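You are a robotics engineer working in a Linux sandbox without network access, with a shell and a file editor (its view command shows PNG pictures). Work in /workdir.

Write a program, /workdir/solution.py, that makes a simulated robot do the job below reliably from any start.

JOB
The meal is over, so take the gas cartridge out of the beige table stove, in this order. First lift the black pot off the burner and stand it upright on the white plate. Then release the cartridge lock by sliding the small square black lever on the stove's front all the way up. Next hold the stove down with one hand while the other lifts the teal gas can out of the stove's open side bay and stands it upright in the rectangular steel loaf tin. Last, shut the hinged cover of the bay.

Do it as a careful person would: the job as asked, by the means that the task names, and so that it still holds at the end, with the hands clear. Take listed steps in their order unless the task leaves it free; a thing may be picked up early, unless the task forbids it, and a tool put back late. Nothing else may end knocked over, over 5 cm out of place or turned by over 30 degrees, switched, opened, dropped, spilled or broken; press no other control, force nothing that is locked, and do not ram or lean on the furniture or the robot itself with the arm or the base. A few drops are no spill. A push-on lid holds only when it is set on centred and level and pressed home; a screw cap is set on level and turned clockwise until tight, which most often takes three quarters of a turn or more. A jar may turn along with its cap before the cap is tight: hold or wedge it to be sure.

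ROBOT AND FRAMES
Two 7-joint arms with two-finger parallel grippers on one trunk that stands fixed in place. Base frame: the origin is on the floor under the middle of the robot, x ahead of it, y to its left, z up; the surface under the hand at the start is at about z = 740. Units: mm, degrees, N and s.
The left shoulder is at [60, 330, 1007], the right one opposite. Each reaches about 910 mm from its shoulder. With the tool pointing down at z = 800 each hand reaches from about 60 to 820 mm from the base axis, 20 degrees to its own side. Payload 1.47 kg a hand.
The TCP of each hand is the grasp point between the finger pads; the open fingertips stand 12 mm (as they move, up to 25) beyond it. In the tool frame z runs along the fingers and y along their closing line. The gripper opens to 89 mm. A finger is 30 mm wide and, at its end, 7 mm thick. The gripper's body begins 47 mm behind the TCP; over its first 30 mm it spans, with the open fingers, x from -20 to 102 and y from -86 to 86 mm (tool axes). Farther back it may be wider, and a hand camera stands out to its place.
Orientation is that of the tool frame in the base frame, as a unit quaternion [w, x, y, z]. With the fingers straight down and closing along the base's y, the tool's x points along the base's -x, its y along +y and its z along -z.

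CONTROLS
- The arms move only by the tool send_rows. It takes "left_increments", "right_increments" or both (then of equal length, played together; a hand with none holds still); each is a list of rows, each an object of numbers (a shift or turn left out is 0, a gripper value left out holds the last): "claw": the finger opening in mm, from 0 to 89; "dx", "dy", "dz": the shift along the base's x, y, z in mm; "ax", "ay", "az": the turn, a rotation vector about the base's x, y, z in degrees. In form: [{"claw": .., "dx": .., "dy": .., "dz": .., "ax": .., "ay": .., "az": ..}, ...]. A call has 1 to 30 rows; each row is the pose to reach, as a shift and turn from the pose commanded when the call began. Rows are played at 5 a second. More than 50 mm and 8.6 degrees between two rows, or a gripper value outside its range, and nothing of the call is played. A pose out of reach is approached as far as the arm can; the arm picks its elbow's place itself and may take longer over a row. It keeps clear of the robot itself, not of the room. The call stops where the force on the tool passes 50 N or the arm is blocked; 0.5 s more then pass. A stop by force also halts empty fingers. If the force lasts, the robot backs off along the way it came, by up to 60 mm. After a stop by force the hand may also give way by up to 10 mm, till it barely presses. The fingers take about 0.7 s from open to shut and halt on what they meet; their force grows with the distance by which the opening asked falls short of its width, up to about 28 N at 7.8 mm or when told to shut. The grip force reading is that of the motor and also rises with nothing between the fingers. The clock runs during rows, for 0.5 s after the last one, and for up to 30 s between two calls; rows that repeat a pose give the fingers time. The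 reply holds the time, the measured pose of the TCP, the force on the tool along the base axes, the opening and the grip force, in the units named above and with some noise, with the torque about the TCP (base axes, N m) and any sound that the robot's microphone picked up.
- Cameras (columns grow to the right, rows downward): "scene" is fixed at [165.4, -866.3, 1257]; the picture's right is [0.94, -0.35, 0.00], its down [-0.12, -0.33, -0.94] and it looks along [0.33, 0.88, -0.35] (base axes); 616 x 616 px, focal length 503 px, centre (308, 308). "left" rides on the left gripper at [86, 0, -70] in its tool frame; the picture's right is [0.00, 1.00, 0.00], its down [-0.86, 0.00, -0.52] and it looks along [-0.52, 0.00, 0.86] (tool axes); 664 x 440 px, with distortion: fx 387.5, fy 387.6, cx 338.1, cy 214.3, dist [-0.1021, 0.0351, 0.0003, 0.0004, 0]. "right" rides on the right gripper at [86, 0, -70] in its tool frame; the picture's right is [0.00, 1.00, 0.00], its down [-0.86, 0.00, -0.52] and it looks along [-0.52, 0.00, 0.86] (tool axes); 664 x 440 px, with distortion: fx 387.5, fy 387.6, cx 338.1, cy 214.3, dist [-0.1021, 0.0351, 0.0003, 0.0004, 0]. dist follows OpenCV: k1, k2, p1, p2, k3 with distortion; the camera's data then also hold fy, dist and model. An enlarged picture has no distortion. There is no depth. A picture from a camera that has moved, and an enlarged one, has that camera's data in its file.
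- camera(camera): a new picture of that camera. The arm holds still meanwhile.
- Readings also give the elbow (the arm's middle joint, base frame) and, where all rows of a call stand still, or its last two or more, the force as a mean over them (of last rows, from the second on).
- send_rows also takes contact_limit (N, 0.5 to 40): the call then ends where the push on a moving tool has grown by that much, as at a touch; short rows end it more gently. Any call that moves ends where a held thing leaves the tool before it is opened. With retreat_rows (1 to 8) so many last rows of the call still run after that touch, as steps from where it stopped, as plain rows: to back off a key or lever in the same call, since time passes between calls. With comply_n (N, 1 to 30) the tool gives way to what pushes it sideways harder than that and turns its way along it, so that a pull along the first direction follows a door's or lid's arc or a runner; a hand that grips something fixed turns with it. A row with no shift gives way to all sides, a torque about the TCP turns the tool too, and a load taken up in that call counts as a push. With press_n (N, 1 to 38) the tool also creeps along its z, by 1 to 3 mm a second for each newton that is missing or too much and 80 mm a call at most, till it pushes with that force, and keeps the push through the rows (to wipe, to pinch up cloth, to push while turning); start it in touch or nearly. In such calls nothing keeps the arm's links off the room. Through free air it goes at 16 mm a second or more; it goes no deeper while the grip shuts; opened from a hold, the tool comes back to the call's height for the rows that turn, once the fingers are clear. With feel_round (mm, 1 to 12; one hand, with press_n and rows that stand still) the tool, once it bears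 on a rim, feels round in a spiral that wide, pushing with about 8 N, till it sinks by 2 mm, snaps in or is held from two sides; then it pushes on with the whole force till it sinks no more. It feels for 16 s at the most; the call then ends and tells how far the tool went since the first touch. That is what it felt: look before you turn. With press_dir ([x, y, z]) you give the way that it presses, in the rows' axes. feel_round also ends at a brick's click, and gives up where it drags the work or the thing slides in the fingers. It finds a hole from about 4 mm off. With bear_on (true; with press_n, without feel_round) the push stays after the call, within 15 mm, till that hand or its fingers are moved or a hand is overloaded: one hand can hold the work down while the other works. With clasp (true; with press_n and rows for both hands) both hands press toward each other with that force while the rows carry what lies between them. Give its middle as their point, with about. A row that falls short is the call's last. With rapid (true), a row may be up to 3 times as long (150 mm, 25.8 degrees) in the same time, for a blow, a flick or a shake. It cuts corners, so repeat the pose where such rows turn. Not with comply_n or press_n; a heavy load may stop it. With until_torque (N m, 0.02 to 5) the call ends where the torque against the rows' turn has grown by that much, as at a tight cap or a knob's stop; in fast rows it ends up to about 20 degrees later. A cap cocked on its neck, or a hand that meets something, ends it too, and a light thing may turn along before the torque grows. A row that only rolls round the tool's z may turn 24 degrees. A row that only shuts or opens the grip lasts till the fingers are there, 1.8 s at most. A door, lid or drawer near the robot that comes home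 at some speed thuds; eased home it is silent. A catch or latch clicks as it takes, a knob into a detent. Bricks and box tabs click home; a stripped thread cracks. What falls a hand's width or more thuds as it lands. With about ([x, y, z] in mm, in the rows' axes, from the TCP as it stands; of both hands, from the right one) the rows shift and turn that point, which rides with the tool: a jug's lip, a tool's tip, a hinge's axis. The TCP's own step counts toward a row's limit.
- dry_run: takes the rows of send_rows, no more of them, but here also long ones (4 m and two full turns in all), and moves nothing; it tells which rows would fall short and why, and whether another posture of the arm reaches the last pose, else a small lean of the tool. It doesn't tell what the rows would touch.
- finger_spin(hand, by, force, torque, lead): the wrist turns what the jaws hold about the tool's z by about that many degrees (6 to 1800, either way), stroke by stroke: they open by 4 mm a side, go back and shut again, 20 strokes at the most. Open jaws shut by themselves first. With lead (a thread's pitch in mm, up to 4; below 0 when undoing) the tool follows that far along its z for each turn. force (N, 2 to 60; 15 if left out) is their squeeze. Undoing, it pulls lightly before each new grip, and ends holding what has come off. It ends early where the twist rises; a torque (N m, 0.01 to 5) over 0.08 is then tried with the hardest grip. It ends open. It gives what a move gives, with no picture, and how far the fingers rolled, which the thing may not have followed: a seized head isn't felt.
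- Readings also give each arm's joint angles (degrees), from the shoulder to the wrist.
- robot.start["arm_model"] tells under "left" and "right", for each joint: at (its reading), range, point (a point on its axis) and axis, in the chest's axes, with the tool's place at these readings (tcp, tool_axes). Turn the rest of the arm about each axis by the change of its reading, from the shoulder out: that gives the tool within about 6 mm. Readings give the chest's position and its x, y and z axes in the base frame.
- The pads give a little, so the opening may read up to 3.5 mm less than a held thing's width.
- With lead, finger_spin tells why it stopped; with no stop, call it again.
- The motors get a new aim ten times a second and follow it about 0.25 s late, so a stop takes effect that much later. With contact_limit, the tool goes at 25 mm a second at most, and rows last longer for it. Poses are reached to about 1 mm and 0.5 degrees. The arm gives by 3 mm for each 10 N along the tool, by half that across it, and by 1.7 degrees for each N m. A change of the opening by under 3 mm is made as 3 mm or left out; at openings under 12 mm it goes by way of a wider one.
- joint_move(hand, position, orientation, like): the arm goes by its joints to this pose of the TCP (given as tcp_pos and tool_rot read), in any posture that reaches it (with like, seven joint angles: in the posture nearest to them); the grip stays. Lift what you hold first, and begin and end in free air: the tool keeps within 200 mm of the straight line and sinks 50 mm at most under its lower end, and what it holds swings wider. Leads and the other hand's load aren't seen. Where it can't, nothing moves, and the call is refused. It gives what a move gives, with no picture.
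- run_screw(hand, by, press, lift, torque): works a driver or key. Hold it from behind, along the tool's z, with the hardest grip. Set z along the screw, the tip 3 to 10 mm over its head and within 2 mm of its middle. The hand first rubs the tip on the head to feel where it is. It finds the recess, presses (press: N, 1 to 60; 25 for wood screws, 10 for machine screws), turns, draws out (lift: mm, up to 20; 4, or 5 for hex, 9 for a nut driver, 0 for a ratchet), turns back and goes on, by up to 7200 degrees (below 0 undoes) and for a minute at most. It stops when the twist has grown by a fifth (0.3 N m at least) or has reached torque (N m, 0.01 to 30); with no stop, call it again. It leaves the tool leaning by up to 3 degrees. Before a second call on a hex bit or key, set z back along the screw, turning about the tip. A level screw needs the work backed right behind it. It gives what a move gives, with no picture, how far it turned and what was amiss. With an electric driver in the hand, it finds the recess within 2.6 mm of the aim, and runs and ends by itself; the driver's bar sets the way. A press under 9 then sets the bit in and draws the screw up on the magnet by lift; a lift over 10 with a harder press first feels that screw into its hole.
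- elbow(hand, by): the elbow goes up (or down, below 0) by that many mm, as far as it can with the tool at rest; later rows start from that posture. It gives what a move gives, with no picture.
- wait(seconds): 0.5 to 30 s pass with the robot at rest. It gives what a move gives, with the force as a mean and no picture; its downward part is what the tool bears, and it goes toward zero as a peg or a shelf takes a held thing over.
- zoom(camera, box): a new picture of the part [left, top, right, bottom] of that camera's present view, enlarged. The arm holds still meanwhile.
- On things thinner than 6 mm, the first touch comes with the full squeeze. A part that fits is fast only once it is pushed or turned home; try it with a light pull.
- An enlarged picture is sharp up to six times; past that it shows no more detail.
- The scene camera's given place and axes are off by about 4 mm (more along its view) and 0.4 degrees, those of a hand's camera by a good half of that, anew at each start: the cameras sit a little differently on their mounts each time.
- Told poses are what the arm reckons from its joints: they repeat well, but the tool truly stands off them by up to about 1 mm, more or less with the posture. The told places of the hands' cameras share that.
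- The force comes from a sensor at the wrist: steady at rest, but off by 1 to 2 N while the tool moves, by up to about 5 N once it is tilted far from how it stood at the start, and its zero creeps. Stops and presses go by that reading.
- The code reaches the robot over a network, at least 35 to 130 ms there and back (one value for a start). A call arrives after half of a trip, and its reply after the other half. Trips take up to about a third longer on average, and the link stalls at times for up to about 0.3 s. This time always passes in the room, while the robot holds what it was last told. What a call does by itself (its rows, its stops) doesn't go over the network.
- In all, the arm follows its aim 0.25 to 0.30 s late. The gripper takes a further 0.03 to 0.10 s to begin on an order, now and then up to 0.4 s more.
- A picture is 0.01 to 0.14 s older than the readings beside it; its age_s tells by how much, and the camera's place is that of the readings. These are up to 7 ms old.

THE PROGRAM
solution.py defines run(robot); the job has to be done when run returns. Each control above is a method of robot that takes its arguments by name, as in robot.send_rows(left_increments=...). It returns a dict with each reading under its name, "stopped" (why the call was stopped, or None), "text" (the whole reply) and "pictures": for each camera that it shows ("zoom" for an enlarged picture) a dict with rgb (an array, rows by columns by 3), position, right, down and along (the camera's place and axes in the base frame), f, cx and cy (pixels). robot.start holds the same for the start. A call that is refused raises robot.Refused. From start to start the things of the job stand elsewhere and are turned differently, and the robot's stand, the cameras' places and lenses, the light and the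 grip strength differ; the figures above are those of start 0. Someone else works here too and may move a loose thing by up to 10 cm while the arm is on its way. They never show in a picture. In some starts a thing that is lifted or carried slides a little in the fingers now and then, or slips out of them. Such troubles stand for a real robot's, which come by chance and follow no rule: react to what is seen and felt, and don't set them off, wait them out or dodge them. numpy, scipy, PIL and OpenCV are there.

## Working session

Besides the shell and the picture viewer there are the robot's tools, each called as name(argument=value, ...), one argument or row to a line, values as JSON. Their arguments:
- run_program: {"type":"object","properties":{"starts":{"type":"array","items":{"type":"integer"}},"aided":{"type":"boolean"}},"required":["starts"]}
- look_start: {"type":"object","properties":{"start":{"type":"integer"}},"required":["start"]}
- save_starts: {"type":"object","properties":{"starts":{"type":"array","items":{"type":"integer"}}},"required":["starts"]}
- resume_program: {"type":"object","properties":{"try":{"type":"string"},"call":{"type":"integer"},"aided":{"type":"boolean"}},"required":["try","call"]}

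Start 0 reads:
t: 0.0
left_tcp_pos: [378.6, 100.1, 1066.1]
left_tool_rot: [0.0, 0.0, 1.0, 0.0]
left_ft_force: [0.0, 0.0, 0.0]
left_moment: [0.0, 0.0, 0.0]
left_width: 89.0
left_finger_force: 0.1
left_joint angles: [50.8, -17.2, -12.8, 117.8, -3.8, 79.0, -140.6]
left_elbow: [45.0, 367.1, 1302.1]
right_tcp_pos: [338.8, -196.4, 1131.7]
right_tool_rot: [0.0, -0.001, 1.0, 0.0]
right_ft_force: [0.0, 0.0, 0.0]
right_moment: [0.0, 0.0, 0.0]
right_width: 89.0
right_finger_force: 0.1
right_joint angles: [63.9, -35.6, -24.7, 117.8, -14.1, 95.1, -137.9]
right_elbow: [22.1, -458.1, 1272.9]
chest position: [0.1, 0.2, 1007.0]
chest axes: [[1.0, 0.0004, 0.0], [-0.0004, 1.0, 0.0], [0.0, 0.0, 1.0]]
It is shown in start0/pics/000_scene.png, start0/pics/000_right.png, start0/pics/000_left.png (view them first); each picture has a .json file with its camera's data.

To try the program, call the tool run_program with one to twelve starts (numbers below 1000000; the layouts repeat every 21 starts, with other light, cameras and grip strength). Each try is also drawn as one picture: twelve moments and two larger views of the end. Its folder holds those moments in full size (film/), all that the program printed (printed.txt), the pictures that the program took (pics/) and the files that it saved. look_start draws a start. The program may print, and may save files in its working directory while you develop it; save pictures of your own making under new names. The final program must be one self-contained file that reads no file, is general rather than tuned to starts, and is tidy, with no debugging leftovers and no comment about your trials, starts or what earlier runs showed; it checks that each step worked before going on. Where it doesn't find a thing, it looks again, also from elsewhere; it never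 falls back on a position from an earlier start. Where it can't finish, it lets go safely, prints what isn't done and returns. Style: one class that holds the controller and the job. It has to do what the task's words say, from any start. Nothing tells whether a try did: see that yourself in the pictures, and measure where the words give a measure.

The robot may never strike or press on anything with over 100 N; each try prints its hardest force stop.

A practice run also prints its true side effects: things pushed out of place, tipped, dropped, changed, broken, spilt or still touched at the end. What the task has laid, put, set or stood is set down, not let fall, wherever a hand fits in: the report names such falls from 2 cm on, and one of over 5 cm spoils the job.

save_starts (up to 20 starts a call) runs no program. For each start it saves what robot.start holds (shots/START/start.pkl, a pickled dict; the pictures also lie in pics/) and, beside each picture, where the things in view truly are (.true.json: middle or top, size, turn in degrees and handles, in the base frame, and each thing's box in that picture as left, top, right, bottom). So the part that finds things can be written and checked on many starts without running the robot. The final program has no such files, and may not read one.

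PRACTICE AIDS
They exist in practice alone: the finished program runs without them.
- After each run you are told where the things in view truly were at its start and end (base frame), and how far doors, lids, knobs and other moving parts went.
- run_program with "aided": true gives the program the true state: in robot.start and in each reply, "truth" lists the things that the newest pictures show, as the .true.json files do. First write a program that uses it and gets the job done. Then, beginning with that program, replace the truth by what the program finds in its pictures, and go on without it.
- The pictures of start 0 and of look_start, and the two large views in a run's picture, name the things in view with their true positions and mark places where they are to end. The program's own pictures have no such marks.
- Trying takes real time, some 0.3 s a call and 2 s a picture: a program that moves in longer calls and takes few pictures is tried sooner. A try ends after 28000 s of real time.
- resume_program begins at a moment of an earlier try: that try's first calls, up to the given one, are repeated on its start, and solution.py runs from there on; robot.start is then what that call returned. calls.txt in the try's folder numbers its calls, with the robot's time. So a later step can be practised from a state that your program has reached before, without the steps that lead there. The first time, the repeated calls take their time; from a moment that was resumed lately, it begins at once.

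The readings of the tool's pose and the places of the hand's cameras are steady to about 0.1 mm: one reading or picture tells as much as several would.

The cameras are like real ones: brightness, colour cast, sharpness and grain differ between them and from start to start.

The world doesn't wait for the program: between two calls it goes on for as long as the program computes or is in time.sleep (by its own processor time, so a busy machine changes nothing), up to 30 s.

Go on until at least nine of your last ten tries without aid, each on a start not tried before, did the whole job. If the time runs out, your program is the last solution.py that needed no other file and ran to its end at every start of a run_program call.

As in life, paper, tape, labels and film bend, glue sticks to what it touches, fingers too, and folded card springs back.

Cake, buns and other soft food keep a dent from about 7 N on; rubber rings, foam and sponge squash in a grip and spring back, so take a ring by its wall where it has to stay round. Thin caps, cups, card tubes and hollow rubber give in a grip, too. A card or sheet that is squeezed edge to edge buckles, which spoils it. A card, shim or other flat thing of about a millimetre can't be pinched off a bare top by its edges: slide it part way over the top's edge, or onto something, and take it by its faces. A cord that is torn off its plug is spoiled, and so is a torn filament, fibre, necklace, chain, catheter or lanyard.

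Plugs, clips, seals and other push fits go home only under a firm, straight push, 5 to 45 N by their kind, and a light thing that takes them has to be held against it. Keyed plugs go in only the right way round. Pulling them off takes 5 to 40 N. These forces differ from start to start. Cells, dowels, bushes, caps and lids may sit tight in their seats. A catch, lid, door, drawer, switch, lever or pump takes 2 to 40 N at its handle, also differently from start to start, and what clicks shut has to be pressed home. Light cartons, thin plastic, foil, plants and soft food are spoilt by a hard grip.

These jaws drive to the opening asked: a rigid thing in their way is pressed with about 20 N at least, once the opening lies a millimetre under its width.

```bash
cd /workdir; ls -laR . | head -50; cat start0/pics/*.json; nproc; python3 -c "import cv2, scipy, numpy; print(cv2.__version__, scipy.__version__, numpy.__version__)"; pip list 2>/dev/null
```

```text
.:
total 16
drwxr-xr-x  4 agent agent 4096 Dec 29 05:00 .
drwxr-xr-x 22 root  root  4096 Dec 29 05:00 ..
drwxr-xr-x  2 agent agent 4096 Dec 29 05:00 pics
drwxr-xr-x  3 agent agent 4096 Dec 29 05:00 start0

./pics:
total 8
drwxr-xr-x 2 agent agent 4096 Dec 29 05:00 .
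drwxr-xr-x 4 agent agent 4096 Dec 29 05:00 ..

./start0:
total 12
drwxr-xr-x 3 agent agent 4096 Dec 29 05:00 .
drwxr-xr-x 4 agent agent 4096 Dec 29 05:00 ..
drwxr-xr-x 2 agent agent 4096 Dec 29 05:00 pics

./start0/pics:
total 1384
drwxr-xr-x 2 agent agent   4096 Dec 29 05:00 .
drwxr-xr-x 3 agent agent   4096 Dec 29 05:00 ..
-rw-r--r-- 1 agent agent    272 Jan  1  1970 000_left.json
-rw-r--r-- 1 agent agent 355530 Jan  1  1970 000_left.png
-rw-r--r-- 1 agent agent    271 Jan  1  1970 000_right.json
-rw-r--r-- 1 agent agent 370004 Jan  1  1970 000_right.png
-rw-r--r-- 1 agent agent    196 Jan  1  1970 000_scene.json
-rw-r--r-- 1 agent agent 665830 Jan  1  1970 000_scene.png
{"position": [292.7, 100.0, 1136.3], "right": [0.0007, 1.0, 0.0003], "down": [0.8565, -0.0009, 0.5161], "along": [0.5161, -0.0001, -0.8565], "f": 387.5, "cx": 338.1, "cy": 214.3, "fy": 387.6, "dist": [-0.1021, 0.0351, 0.0003, 0.0004, 0], "model": "radial", "age_s": 0.035}{"position": [252.7, -196.9, 1202.2], "right": [0.0007, 1.0, 0.0008], "down": [0.8563, -0.001, 0.5165], "along": [0.5165, 0.0003, -0.8563], "f": 387.5, "cx": 338.1, "cy": 214.3, "fy": 387.6, "dist": [-0.1021, 0.0351, 0.0003, 0.0004, 0], "model": "radial", "age_s": 0.048}{"position": [165.4, -866.3, 1257.0], "right": [0.9374, -0.3482, 0.0], "down": [-0.1226, -0.3301, -0.936], "along": [0.3259, 0.8774, -0.3521], "f": 503.3, "cx": 308.0, "cy": 308.0, "age_s": 0.024}2
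4.12.0 1.16.1 2.3.5
```

View /workdir/start0/pics/000_scene.png

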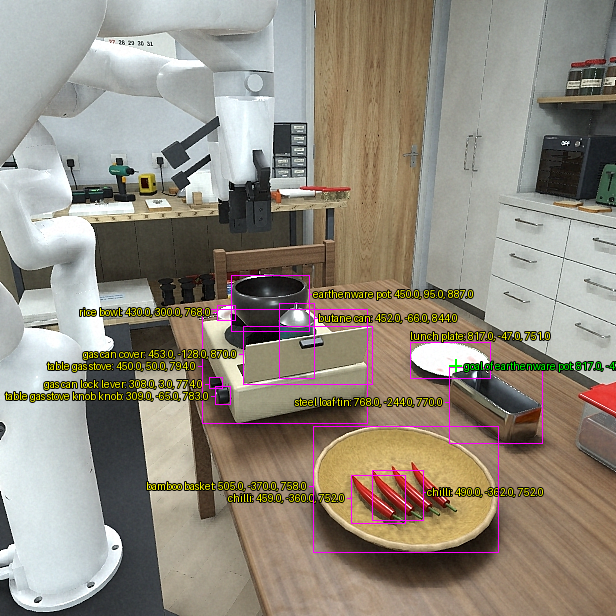

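View /workdir/start0/pics/000_left.png

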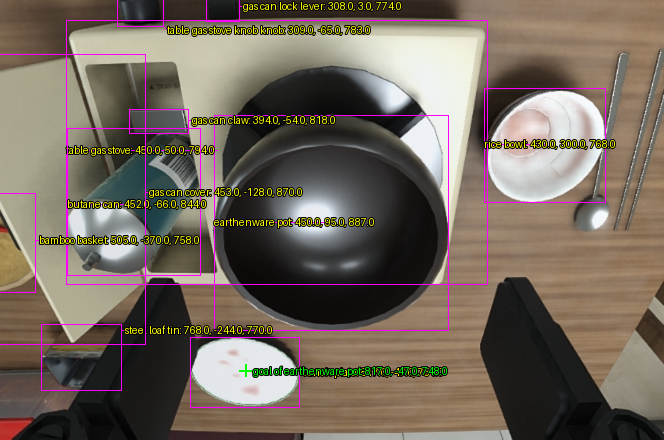

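View /workdir/start0/pics/000_right.png

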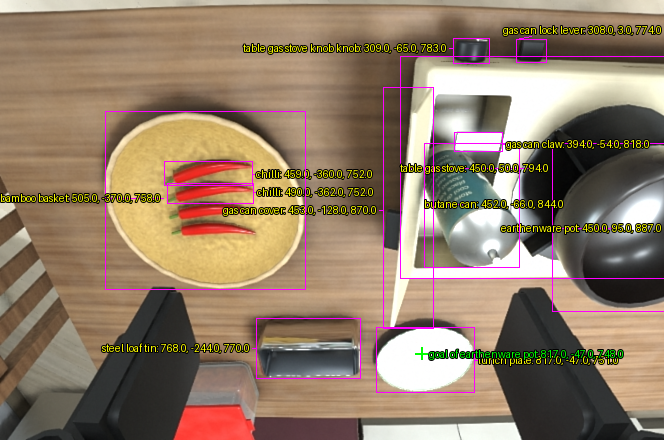

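save_starts(
  starts=[0,1,2,3,4,5,6,7,8,9,10,11,12,13,14,15,16,17,18,19],
)

```text
shots/0: start.pkl, pics/000_scene.true.json, pics/000_right.true.json, pics/000_left.true.json
shots/1: start.pkl, pics/000_scene.true.json, pics/000_right.true.json, pics/000_left.true.json
shots/2: start.pkl, pics/000_scene.true.json, pics/000_right.true.json, pics/000_left.true.json
shots/3: start.pkl, pics/000_scene.true.json, pics/000_right.true.json, pics/000_left.true.json
shots/4: start.pkl, pics/000_scene.true.json, pics/000_right.true.json, pics/000_left.true.json
shots/5: start.pkl, pics/000_scene.true.json, pics/000_right.true.json, pics/000_left.true.json
shots/6: start.pkl, pics/000_scene.true.json, pics/000_right.true.json, pics/000_left.true.json
shots/7: start.pkl, pics/000_scene.true.json, pics/000_right.true.json, pics/000_left.true.json
shots/8: start.pkl, pics/000_scene.true.json, pics/000_right.true.json, pics/000_left.true.json
shots/9: start.pkl, pics/000_scene.true.json, pics/000_right.true.json, pics/000_left.true.json
shots/10: start.pkl, pics/000_scene.true.json, pics/000_right.true.json, pics/000_left.true.json
shots/11: start.pkl, pics/000_scene.true.json, pics/000_right.true.json, pics/000_left.true.json
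shots/12: start.pkl, pics/000_scene.true.json, pics/000_right.true.json, pics/000_left.true.json
shots/13: start.pkl, pics/000_scene.true.json, pics/000_right.true.json, pics/000_left.true.json
shots/14: start.pkl, pics/000_scene.true.json, pics/000_right.true.json, pics/000_left.true.json
shots/15: start.pkl, pics/000_scene.true.json, pics/000_right.true.json, pics/000_left.true.json
shots/16: start.pkl, pics/000_scene.true.json, pics/000_right.true.json, pics/000_left.true.json
shots/17: start.pkl, pics/000_scene.true.json, pics/000_right.true.json, pics/000_left.true.json
shots/18: start.pkl, pics/000_scene.true.json, pics/000_right.true.json, pics/000_left.true.json
shots/19: start.pkl, pics/000_scene.true.json, pics/000_right.true.json, pics/000_left.true.json
```

save_starts(
  starts=[20,21,22,23,24,25,26,27,28,29,30,31,32,33,34,35,36,37,38,39],
)

```text
shots/20: start.pkl, pics/000_scene.true.json, pics/000_right.true.json, pics/000_left.true.json
shots/21: start.pkl, pics/000_scene.true.json, pics/000_right.true.json, pics/000_left.true.json
shots/22: start.pkl, pics/000_scene.true.json, pics/000_right.true.json, pics/000_left.true.json
shots/23: start.pkl, pics/000_scene.true.json, pics/000_right.true.json, pics/000_left.true.json
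shots/24: start.pkl, pics/000_scene.true.json, pics/000_right.true.json, pics/000_left.true.json
shots/25: start.pkl, pics/000_scene.true.json, pics/000_right.true.json, pics/000_left.true.json
shots/26: start.pkl, pics/000_scene.true.json, pics/000_right.true.json, pics/000_left.true.json
shots/27: start.pkl, pics/000_scene.true.json, pics/000_right.true.json, pics/000_left.true.json
shots/28: start.pkl, pics/000_scene.true.json, pics/000_right.true.json, pics/000_left.true.json
shots/29: start.pkl, pics/000_scene.true.json, pics/000_right.true.json, pics/000_left.true.json
shots/30: start.pkl, pics/000_scene.true.json, pics/000_right.true.json, pics/000_left.true.json
shots/31: start.pkl, pics/000_scene.true.json, pics/000_right.true.json, pics/000_left.true.json
shots/32: start.pkl, pics/000_scene.true.json, pics/000_right.true.json, pics/000_left.true.json
shots/33: start.pkl, pics/000_scene.true.json, pics/000_right.true.json, pics/000_left.true.json
shots/34: start.pkl, pics/000_scene.true.json, pics/000_right.true.json, pics/000_left.true.json
shots/35: start.pkl, pics/000_scene.true.json, pics/000_right.true.json, pics/000_left.true.json
shots/36: start.pkl, pics/000_scene.true.json, pics/000_right.true.json, pics/000_left.true.json
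shots/37: start.pkl, pics/000_scene.true.json, pics/000_right.true.json, pics/000_left.true.json
shots/38: start.pkl, pics/000_scene.true.json, pics/000_right.true.json, pics/000_left.true.json
shots/39: start.pkl, pics/000_scene.true.json, pics/000_right.true.json, pics/000_left.true.json
```

```bash
cd /workdir; ls -R shots/0; cat shots/0/pics/000_scene.true.json; echo; cat shots/0/pics/000_left.true.json; echo; python3 -c "
import pickle, pprint
d=pickle.load(open('shots/0/start.pkl','rb'))
for k,v in d.items():
    if k=='pictures':
        for c,p in v.items():
            print(c,{a:(b if a!='rgb' else b.shape) for a,b in p.items()})
    else:
        print(k, ':'); pprint.pprint(v, width=200)
"
```

```text
shots/0:
pics
start.pkl

shots/0/pics:
000_left.json
000_left.png
000_left.true.json
000_right.json
000_right.png
000_right.true.json
000_scene.json
000_scene.png
000_scene.true.json
{"time_s": 0.0, "things": [{"name": "earthenware pot", "centre": [450.0, 95.0, 887.0], "size": [164.0, 156.0, 78.0], "yaw": 90.0, "tilt": 0, "foot_top_z": [848.0, 926.0], "box": [231, 275, 309, 331]}, {"name": "lunch plate", "centre": [817.0, -47.0, 751.0], "size": [170.0, 162.0, 23.0], "yaw": 83.0, "tilt": 0, "foot_top_z": [740.0, 763.0], "box": [410, 342, 490, 378]}, {"name": "gas can lock lever", "centre": [308.0, 3.0, 774.0], "handles": [[306.0, 3.0, 774.0]], "moves": "slides", "axis": [0.0, 0.0, -1.0], "now": 25.0, "shut_open": [0.0, 25.0], "box": [209, 377, 222, 388]}, {"name": "table gas stove", "centre": [450.0, 50.0, 794.0], "size": [330.0, 260.0, 108.0], "yaw": -90.0, "tilt": 0, "foot_top_z": [740.0, 848.0], "box": [202, 309, 367, 423]}, {"name": "butane can", "centre": [452.0, -66.0, 844.0], "size": [64.0, 61.0, 185.0], "yaw": 90.0, "tilt": 0, "foot_top_z": [752.0, 937.0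], "box": [279, 303, 314, 378]}, {"name": "steel loaf tin", "centre": [768.0, -244.0, 770.0], "size": [75.0, 160.0, 60.0], "yaw": 2.0, "tilt": 0, "foot_top_z": [740.0, 800.0], "box": [449, 367, 542, 443]}, {"name": "gas can cover", "centre": [453.0, -128.0, 870.0], "handles": [[450.0, -150.0, 900.0]], "moves": "turns", "axis": [1.0, 0.0, 0.0], "pivot": [450.0, -113.0, 825.0], "now": 110.0, "shut_open": [0.0, 110.0], "box": [243, 326, 372, 384]}, {"name": "gas can claw", "centre": [394.0, -54.0, 818.0], "moves": "slides", "axis": [0.0, -1.0, 0.0], "now": 50.0, "shut_open": [0.0, 50.0]}, {"name": "table gas stove knob knob", "centre": [309.0, -65.0, 783.0], "handles": [[306.0, -65.0, 783.0]], "moves": "turns", "axis": [1.0, 0.0, 0.0], "pivot": [320.0, -65.0, 783.0], "now": 0.0, "shut_open": [0.0, 150.0], "box": [215, 386, 230, 404]}, {"name": "rice bowl", "centre": [430.0, 300.0, 768.0], "size": [114.0, 108.0, 56.0], "yaw": 90.0, "tilt": 0, "foot_top_z": [740.0, 796.0], "box": [217, 305, 235, 320]}, {"name": "chilli", "centre": [459.0, -360.0, 752.0], "size": [103.0, 20.0, 16.0], "yaw": 102.0, "tilt": 0, "foot_top_z": [744.0, 760.0], "box": [351, 475, 405, 523]}, {"name": "chilli", "centre": [490.0, -362.0, 752.0], "size": [103.0, 20.0, 16.0], "yaw": 98.0, "tilt": 0, "foot_top_z": [744.0, 760.0], "box": [372, 470, 423, 520]}, {"name": "bamboo basket", "centre": [505.0, -370.0, 758.0], "size": [250.0, 238.0, 37.0], "yaw": 90.0, "tilt": 0, "foot_top_z": [740.0, 777.0], "box": [313, 426, 498, 552]}]}
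{"time_s": 0.0, "things": [{"name": "earthenware pot", "centre": [450.0, 95.0, 887.0], "size": [164.0, 156.0, 78.0], "yaw": 90.0, "tilt": 0, "foot_top_z": [848.0, 926.0], "box": [214, 115, 448, 330]}, {"name": "lunch plate", "centre": [817.0, -47.0, 751.0], "size": [170.0, 162.0, 23.0], "yaw": 83.0, "tilt": 0, "foot_top_z": [740.0, 763.0], "box": [190, 337, 299, 407]}, {"name": "gas can lock lever", "centre": [308.0, 3.0, 774.0], "handles": [[306.0, 3.0, 774.0]], "moves": "slides", "axis": [0.0, 0.0, -1.0], "now": 25.0, "shut_open": [0.0, 25.0], "box": [206, -8, 239, 21]}, {"name": "table gas stove", "centre": [450.0, 50.0, 794.0], "size": [330.0, 260.0, 108.0], "yaw": -90.0, "tilt": 0, "foot_top_z": [740.0, 848.0], "box": [66, 20, 487, 284]}, {"name": "butane can", "centre": [452.0, -66.0, 844.0], "size": [64.0, 61.0, 185.0], "yaw": 90.0, "tilt": 0, "foot_top_z": [752.0, 937.0], "box": [67, 128, 200, 275]}, {"name": "steel loaf tin", "centre": [768.0, -244.0, 770.0], "size": [75.0, 160.0, 60.0], "yaw": 2.0, "tilt": 0, "foot_top_z": [740.0, 800.0], "box": [41, 324, 121, 390]}, {"name": "gas can cover", "centre": [453.0, -128.0, 870.0], "handles": [[450.0, -150.0, 900.0]], "moves": "turns", "axis": [1.0, 0.0, 0.0], "pivot": [450.0, -113.0, 825.0], "now": 110.0, "shut_open": [0.0, 110.0], "box": [-7, 54, 145, 344]}, {"name": "gas can claw", "centre": [394.0, -54.0, 818.0], "moves": "slides", "axis": [0.0, -1.0, 0.0], "now": 50.0, "shut_open": [0.0, 50.0], "box": [129, 109, 188, 133]}, {"name": "table gas stove knob knob", "centre": [309.0, -65.0, 783.0], "handles": [[306.0, -65.0, 783.0]], "moves": "turns", "axis": [1.0, 0.0, 0.0], "pivot": [320.0, -65.0, 783.0], "now": 0.0, "shut_open": [0.0, 150.0], "box": [117, -5, 163, 26]}, {"name": "rice bowl", "centre": [430.0, 300.0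, 768.0], "size": [114.0, 108.0, 56.0], "yaw": 90.0, "tilt": 0, "foot_top_z": [740.0, 796.0], "box": [484, 88, 605, 202]}, {"name": "chilli", "centre": [459.0, -360.0, 752.0], "size": [103.0, 20.0, 16.0], "yaw": 102.0, "tilt": 0, "foot_top_z": [744.0, 760.0]}, {"name": "chilli", "centre": [490.0, -362.0, 752.0], "size": [103.0, 20.0, 16.0], "yaw": 98.0, "tilt": 0, "foot_top_z": [744.0, 760.0]}, {"name": "bamboo basket", "centre": [505.0, -370.0, 758.0], "size": [250.0, 238.0, 37.0], "yaw": 90.0, "tilt": 0, "foot_top_z": [740.0, 777.0], "box": [-9, 193, 35, 292]}]}
stopped :
None
text :
('t: 0.0\n'
 'left_tcp_pos: [378.6, 100.1, 1066.1]\n'
 'left_tool_rot: [0.0, 0.0, 1.0, 0.0]\n'
 'left_ft_force: [0.0, 0.0, 0.0]\n'
 'left_moment: [0.0, 0.0, 0.0]\n'
 'left_width: 89.0\n'
 'left_finger_force: 0.1\n'
 'left_joint angles: [50.8, -17.2, -12.8, 117.8, -3.8, 79.0, -140.6]\n'
 'left_elbow: [45.0, 367.1, 1302.1]\n'
 'right_tcp_pos: [338.8, -196.4, 1131.7]\n'
 'right_tool_rot: [0.0, -0.001, 1.0, 0.0]\n'
 'right_ft_force: [0.0, 0.0, 0.0]\n'
 'right_moment: [0.0, 0.0, 0.0]\n'
 'right_width: 89.0\n'
 'right_finger_force: 0.1\n'
 'right_joint angles: [63.9, -35.6, -24.7, 117.8, -14.1, 95.1, -137.9]\n'
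 'right_elbow: [22.1, -458.1, 1272.9]\n'
 'chest position: [0.1, 0.2, 1007.0]\n'
 'chest axes: [[1.0, 0.0004, 0.0], [-0.0004, 1.0, 0.0], [0.0, 0.0, 1.0]]')
t :
0.0
left_tcp_pos :
[378.6, 100.1, 1066.1]
left_tool_rot :
[0.0, 0.0, 1.0, 0.0]
left_ft_force :
[0.0, 0.0, 0.0]
left_moment :
[0.0, 0.0, 0.0]
left_width :
89.0
left_finger_force :
0.1
left_joint angles :
[50.8, -17.2, -12.8, 117.8, -3.8, 79.0, -140.6]
left_elbow :
[45.0, 367.1, 1302.1]
right_tcp_pos :
[338.8, -196.4, 1131.7]
right_tool_rot :
[0.0, -0.001, 1.0, 0.0]
right_ft_force :
[0.0, 0.0, 0.0]
right_moment :
[0.0, 0.0, 0.0]
right_width :
89.0
right_finger_force :
0.1
right_joint angles :
[63.9, -35.6, -24.7, 117.8, -14.1, 95.1, -137.9]
right_elbow :
[22.1, -458.1, 1272.9]
chest position :
[0.1, 0.2, 1007.0]
chest axes :
[[1.0, 0.0004, 0.0], [-0.0004, 1.0, 0.0], [0.0, 0.0, 1.0]]
scene {'position': array([ 165.4, -866.3, 1257. ]), 'right': array([ 0.9374, -0.3482,  0.    ]), 'down': array([-0.1226, -0.3301, -0.936 ]), 'along': array([ 0.3259,  0.8774, -0.3521]), 'f': 503.3, 'cx': 308.0, 'cy': 308.0, 'age_s': 0.024, 'rgb': (616, 616, 3)}
right {'position': array([ 252.7, -196.9, 1202.2]), 'right': array([7.e-04, 1.e+00, 8.e-04]), 'down': array([ 0.8563, -0.001 ,  0.5165]), 'along': array([ 5.165e-01,  3.000e-04, -8.563e-01]), 'f': 387.5, 'cx': 338.1, 'cy': 214.3, 'fy': 387.6, 'dist': array([-0.1021,  0.0351,  0.0003,  0.0004,  0.    ]), 'model': 'radial', 'age_s': 0.048, 'rgb': (440, 664, 3)}
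left {'position': array([ 292.7,  100. , 1136.3]), 'right': array([7.e-04, 1.e+00, 3.e-04]), 'down': array([ 0.8565, -0.0009,  0.5161]), 'along': array([ 5.161e-01, -1.000e-04, -8.565e-01]), 'f': 387.5, 'cx': 338.1, 'cy': 214.3, 'fy': 387.6, 'dist': array([-0.1021,  0.0351,  0.0003,  0.0004,  0.    ]), 'model': 'radial', 'age_s': 0.035, 'rgb': (440, 664, 3)}
arm_model :
{'left': {'at': [50.84, -17.23, -12.78, 117.82, -3.83, 79.03, -140.64],
          'axis': [[0.0, 0.0, -1.0], [0.7754, 0.6315, 0.0], [0.187, -0.2296, -0.9551], [0.6227, 0.7797, -0.0655], [-0.7592, 0.6224, 0.1902], [0.634, 0.7733, 0.0001], [0.0, -0.0001, 1.0]],
          'point': [[60.0, 330.0, 0.0], [60.0, 330.0, 0.0], [5.2, 397.3, 279.9], [45.1, 366.7, 295.0], [319.8, 148.2, 305.8], [319.8, 148.2, 305.8], [378.6, 100.0, 208.8]],
          'range': [[-175.0, 175.0], [-116.0, 118.0], [-175.0, 175.0], [-3.0, 181.0], [-175.0, 175.0], [-95.0, 178.0], [-175.0, 175.0]],
          'slides': [False, False, False, False, False, False, False],
          'tcp': [378.6, 100.0, 59.0],
          'tool_axes': [[-1.0, -0.0002, 0.0], [-0.0002, 1.0, 0.0001], [0.0, 0.0001, -1.0]]},
 'right': {'at': [63.91, -35.62, -24.67, 117.79, -14.11, 95.08, -137.88],
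           'axis': [[0.0, 0.0, 1.0], [-0.8981, 0.4398, 0.0], [-0.2562, -0.5231, 0.8129], [-0.6669, 0.7044, 0.2431], [0.7385, 0.6683, 0.0893], [-0.671, 0.7414, 0.0003], [0.0003, 0.0007, -1.0]],
           'point': [[60.0, -330.0, 0.0], [60.0, -330.0, 0.0], [-15.1, -483.3, 238.2], [21.7, -458.1, 266.0], [282.3, -247.7, 371.4], [282.3, -247.7, 371.4], [338.7, -196.6, 274.4]],
           'range': [[-175.0, 175.0], [-116.0, 118.0], [-175.0, 175.0], [-3.0, 181.0], [-175.0, 175.0], [-95.0, 178.0], [-175.0, 175.0]],
           'slides': [False, False, False, False, False, False, False],
           'tcp': [338.8, -196.5, 124.6],
           'tool_axes': [[-1.0, -0.0005, -0.0003], [-0.0005, 1.0, 0.0007], [0.0003, 0.0007, -1.0]]}}
```

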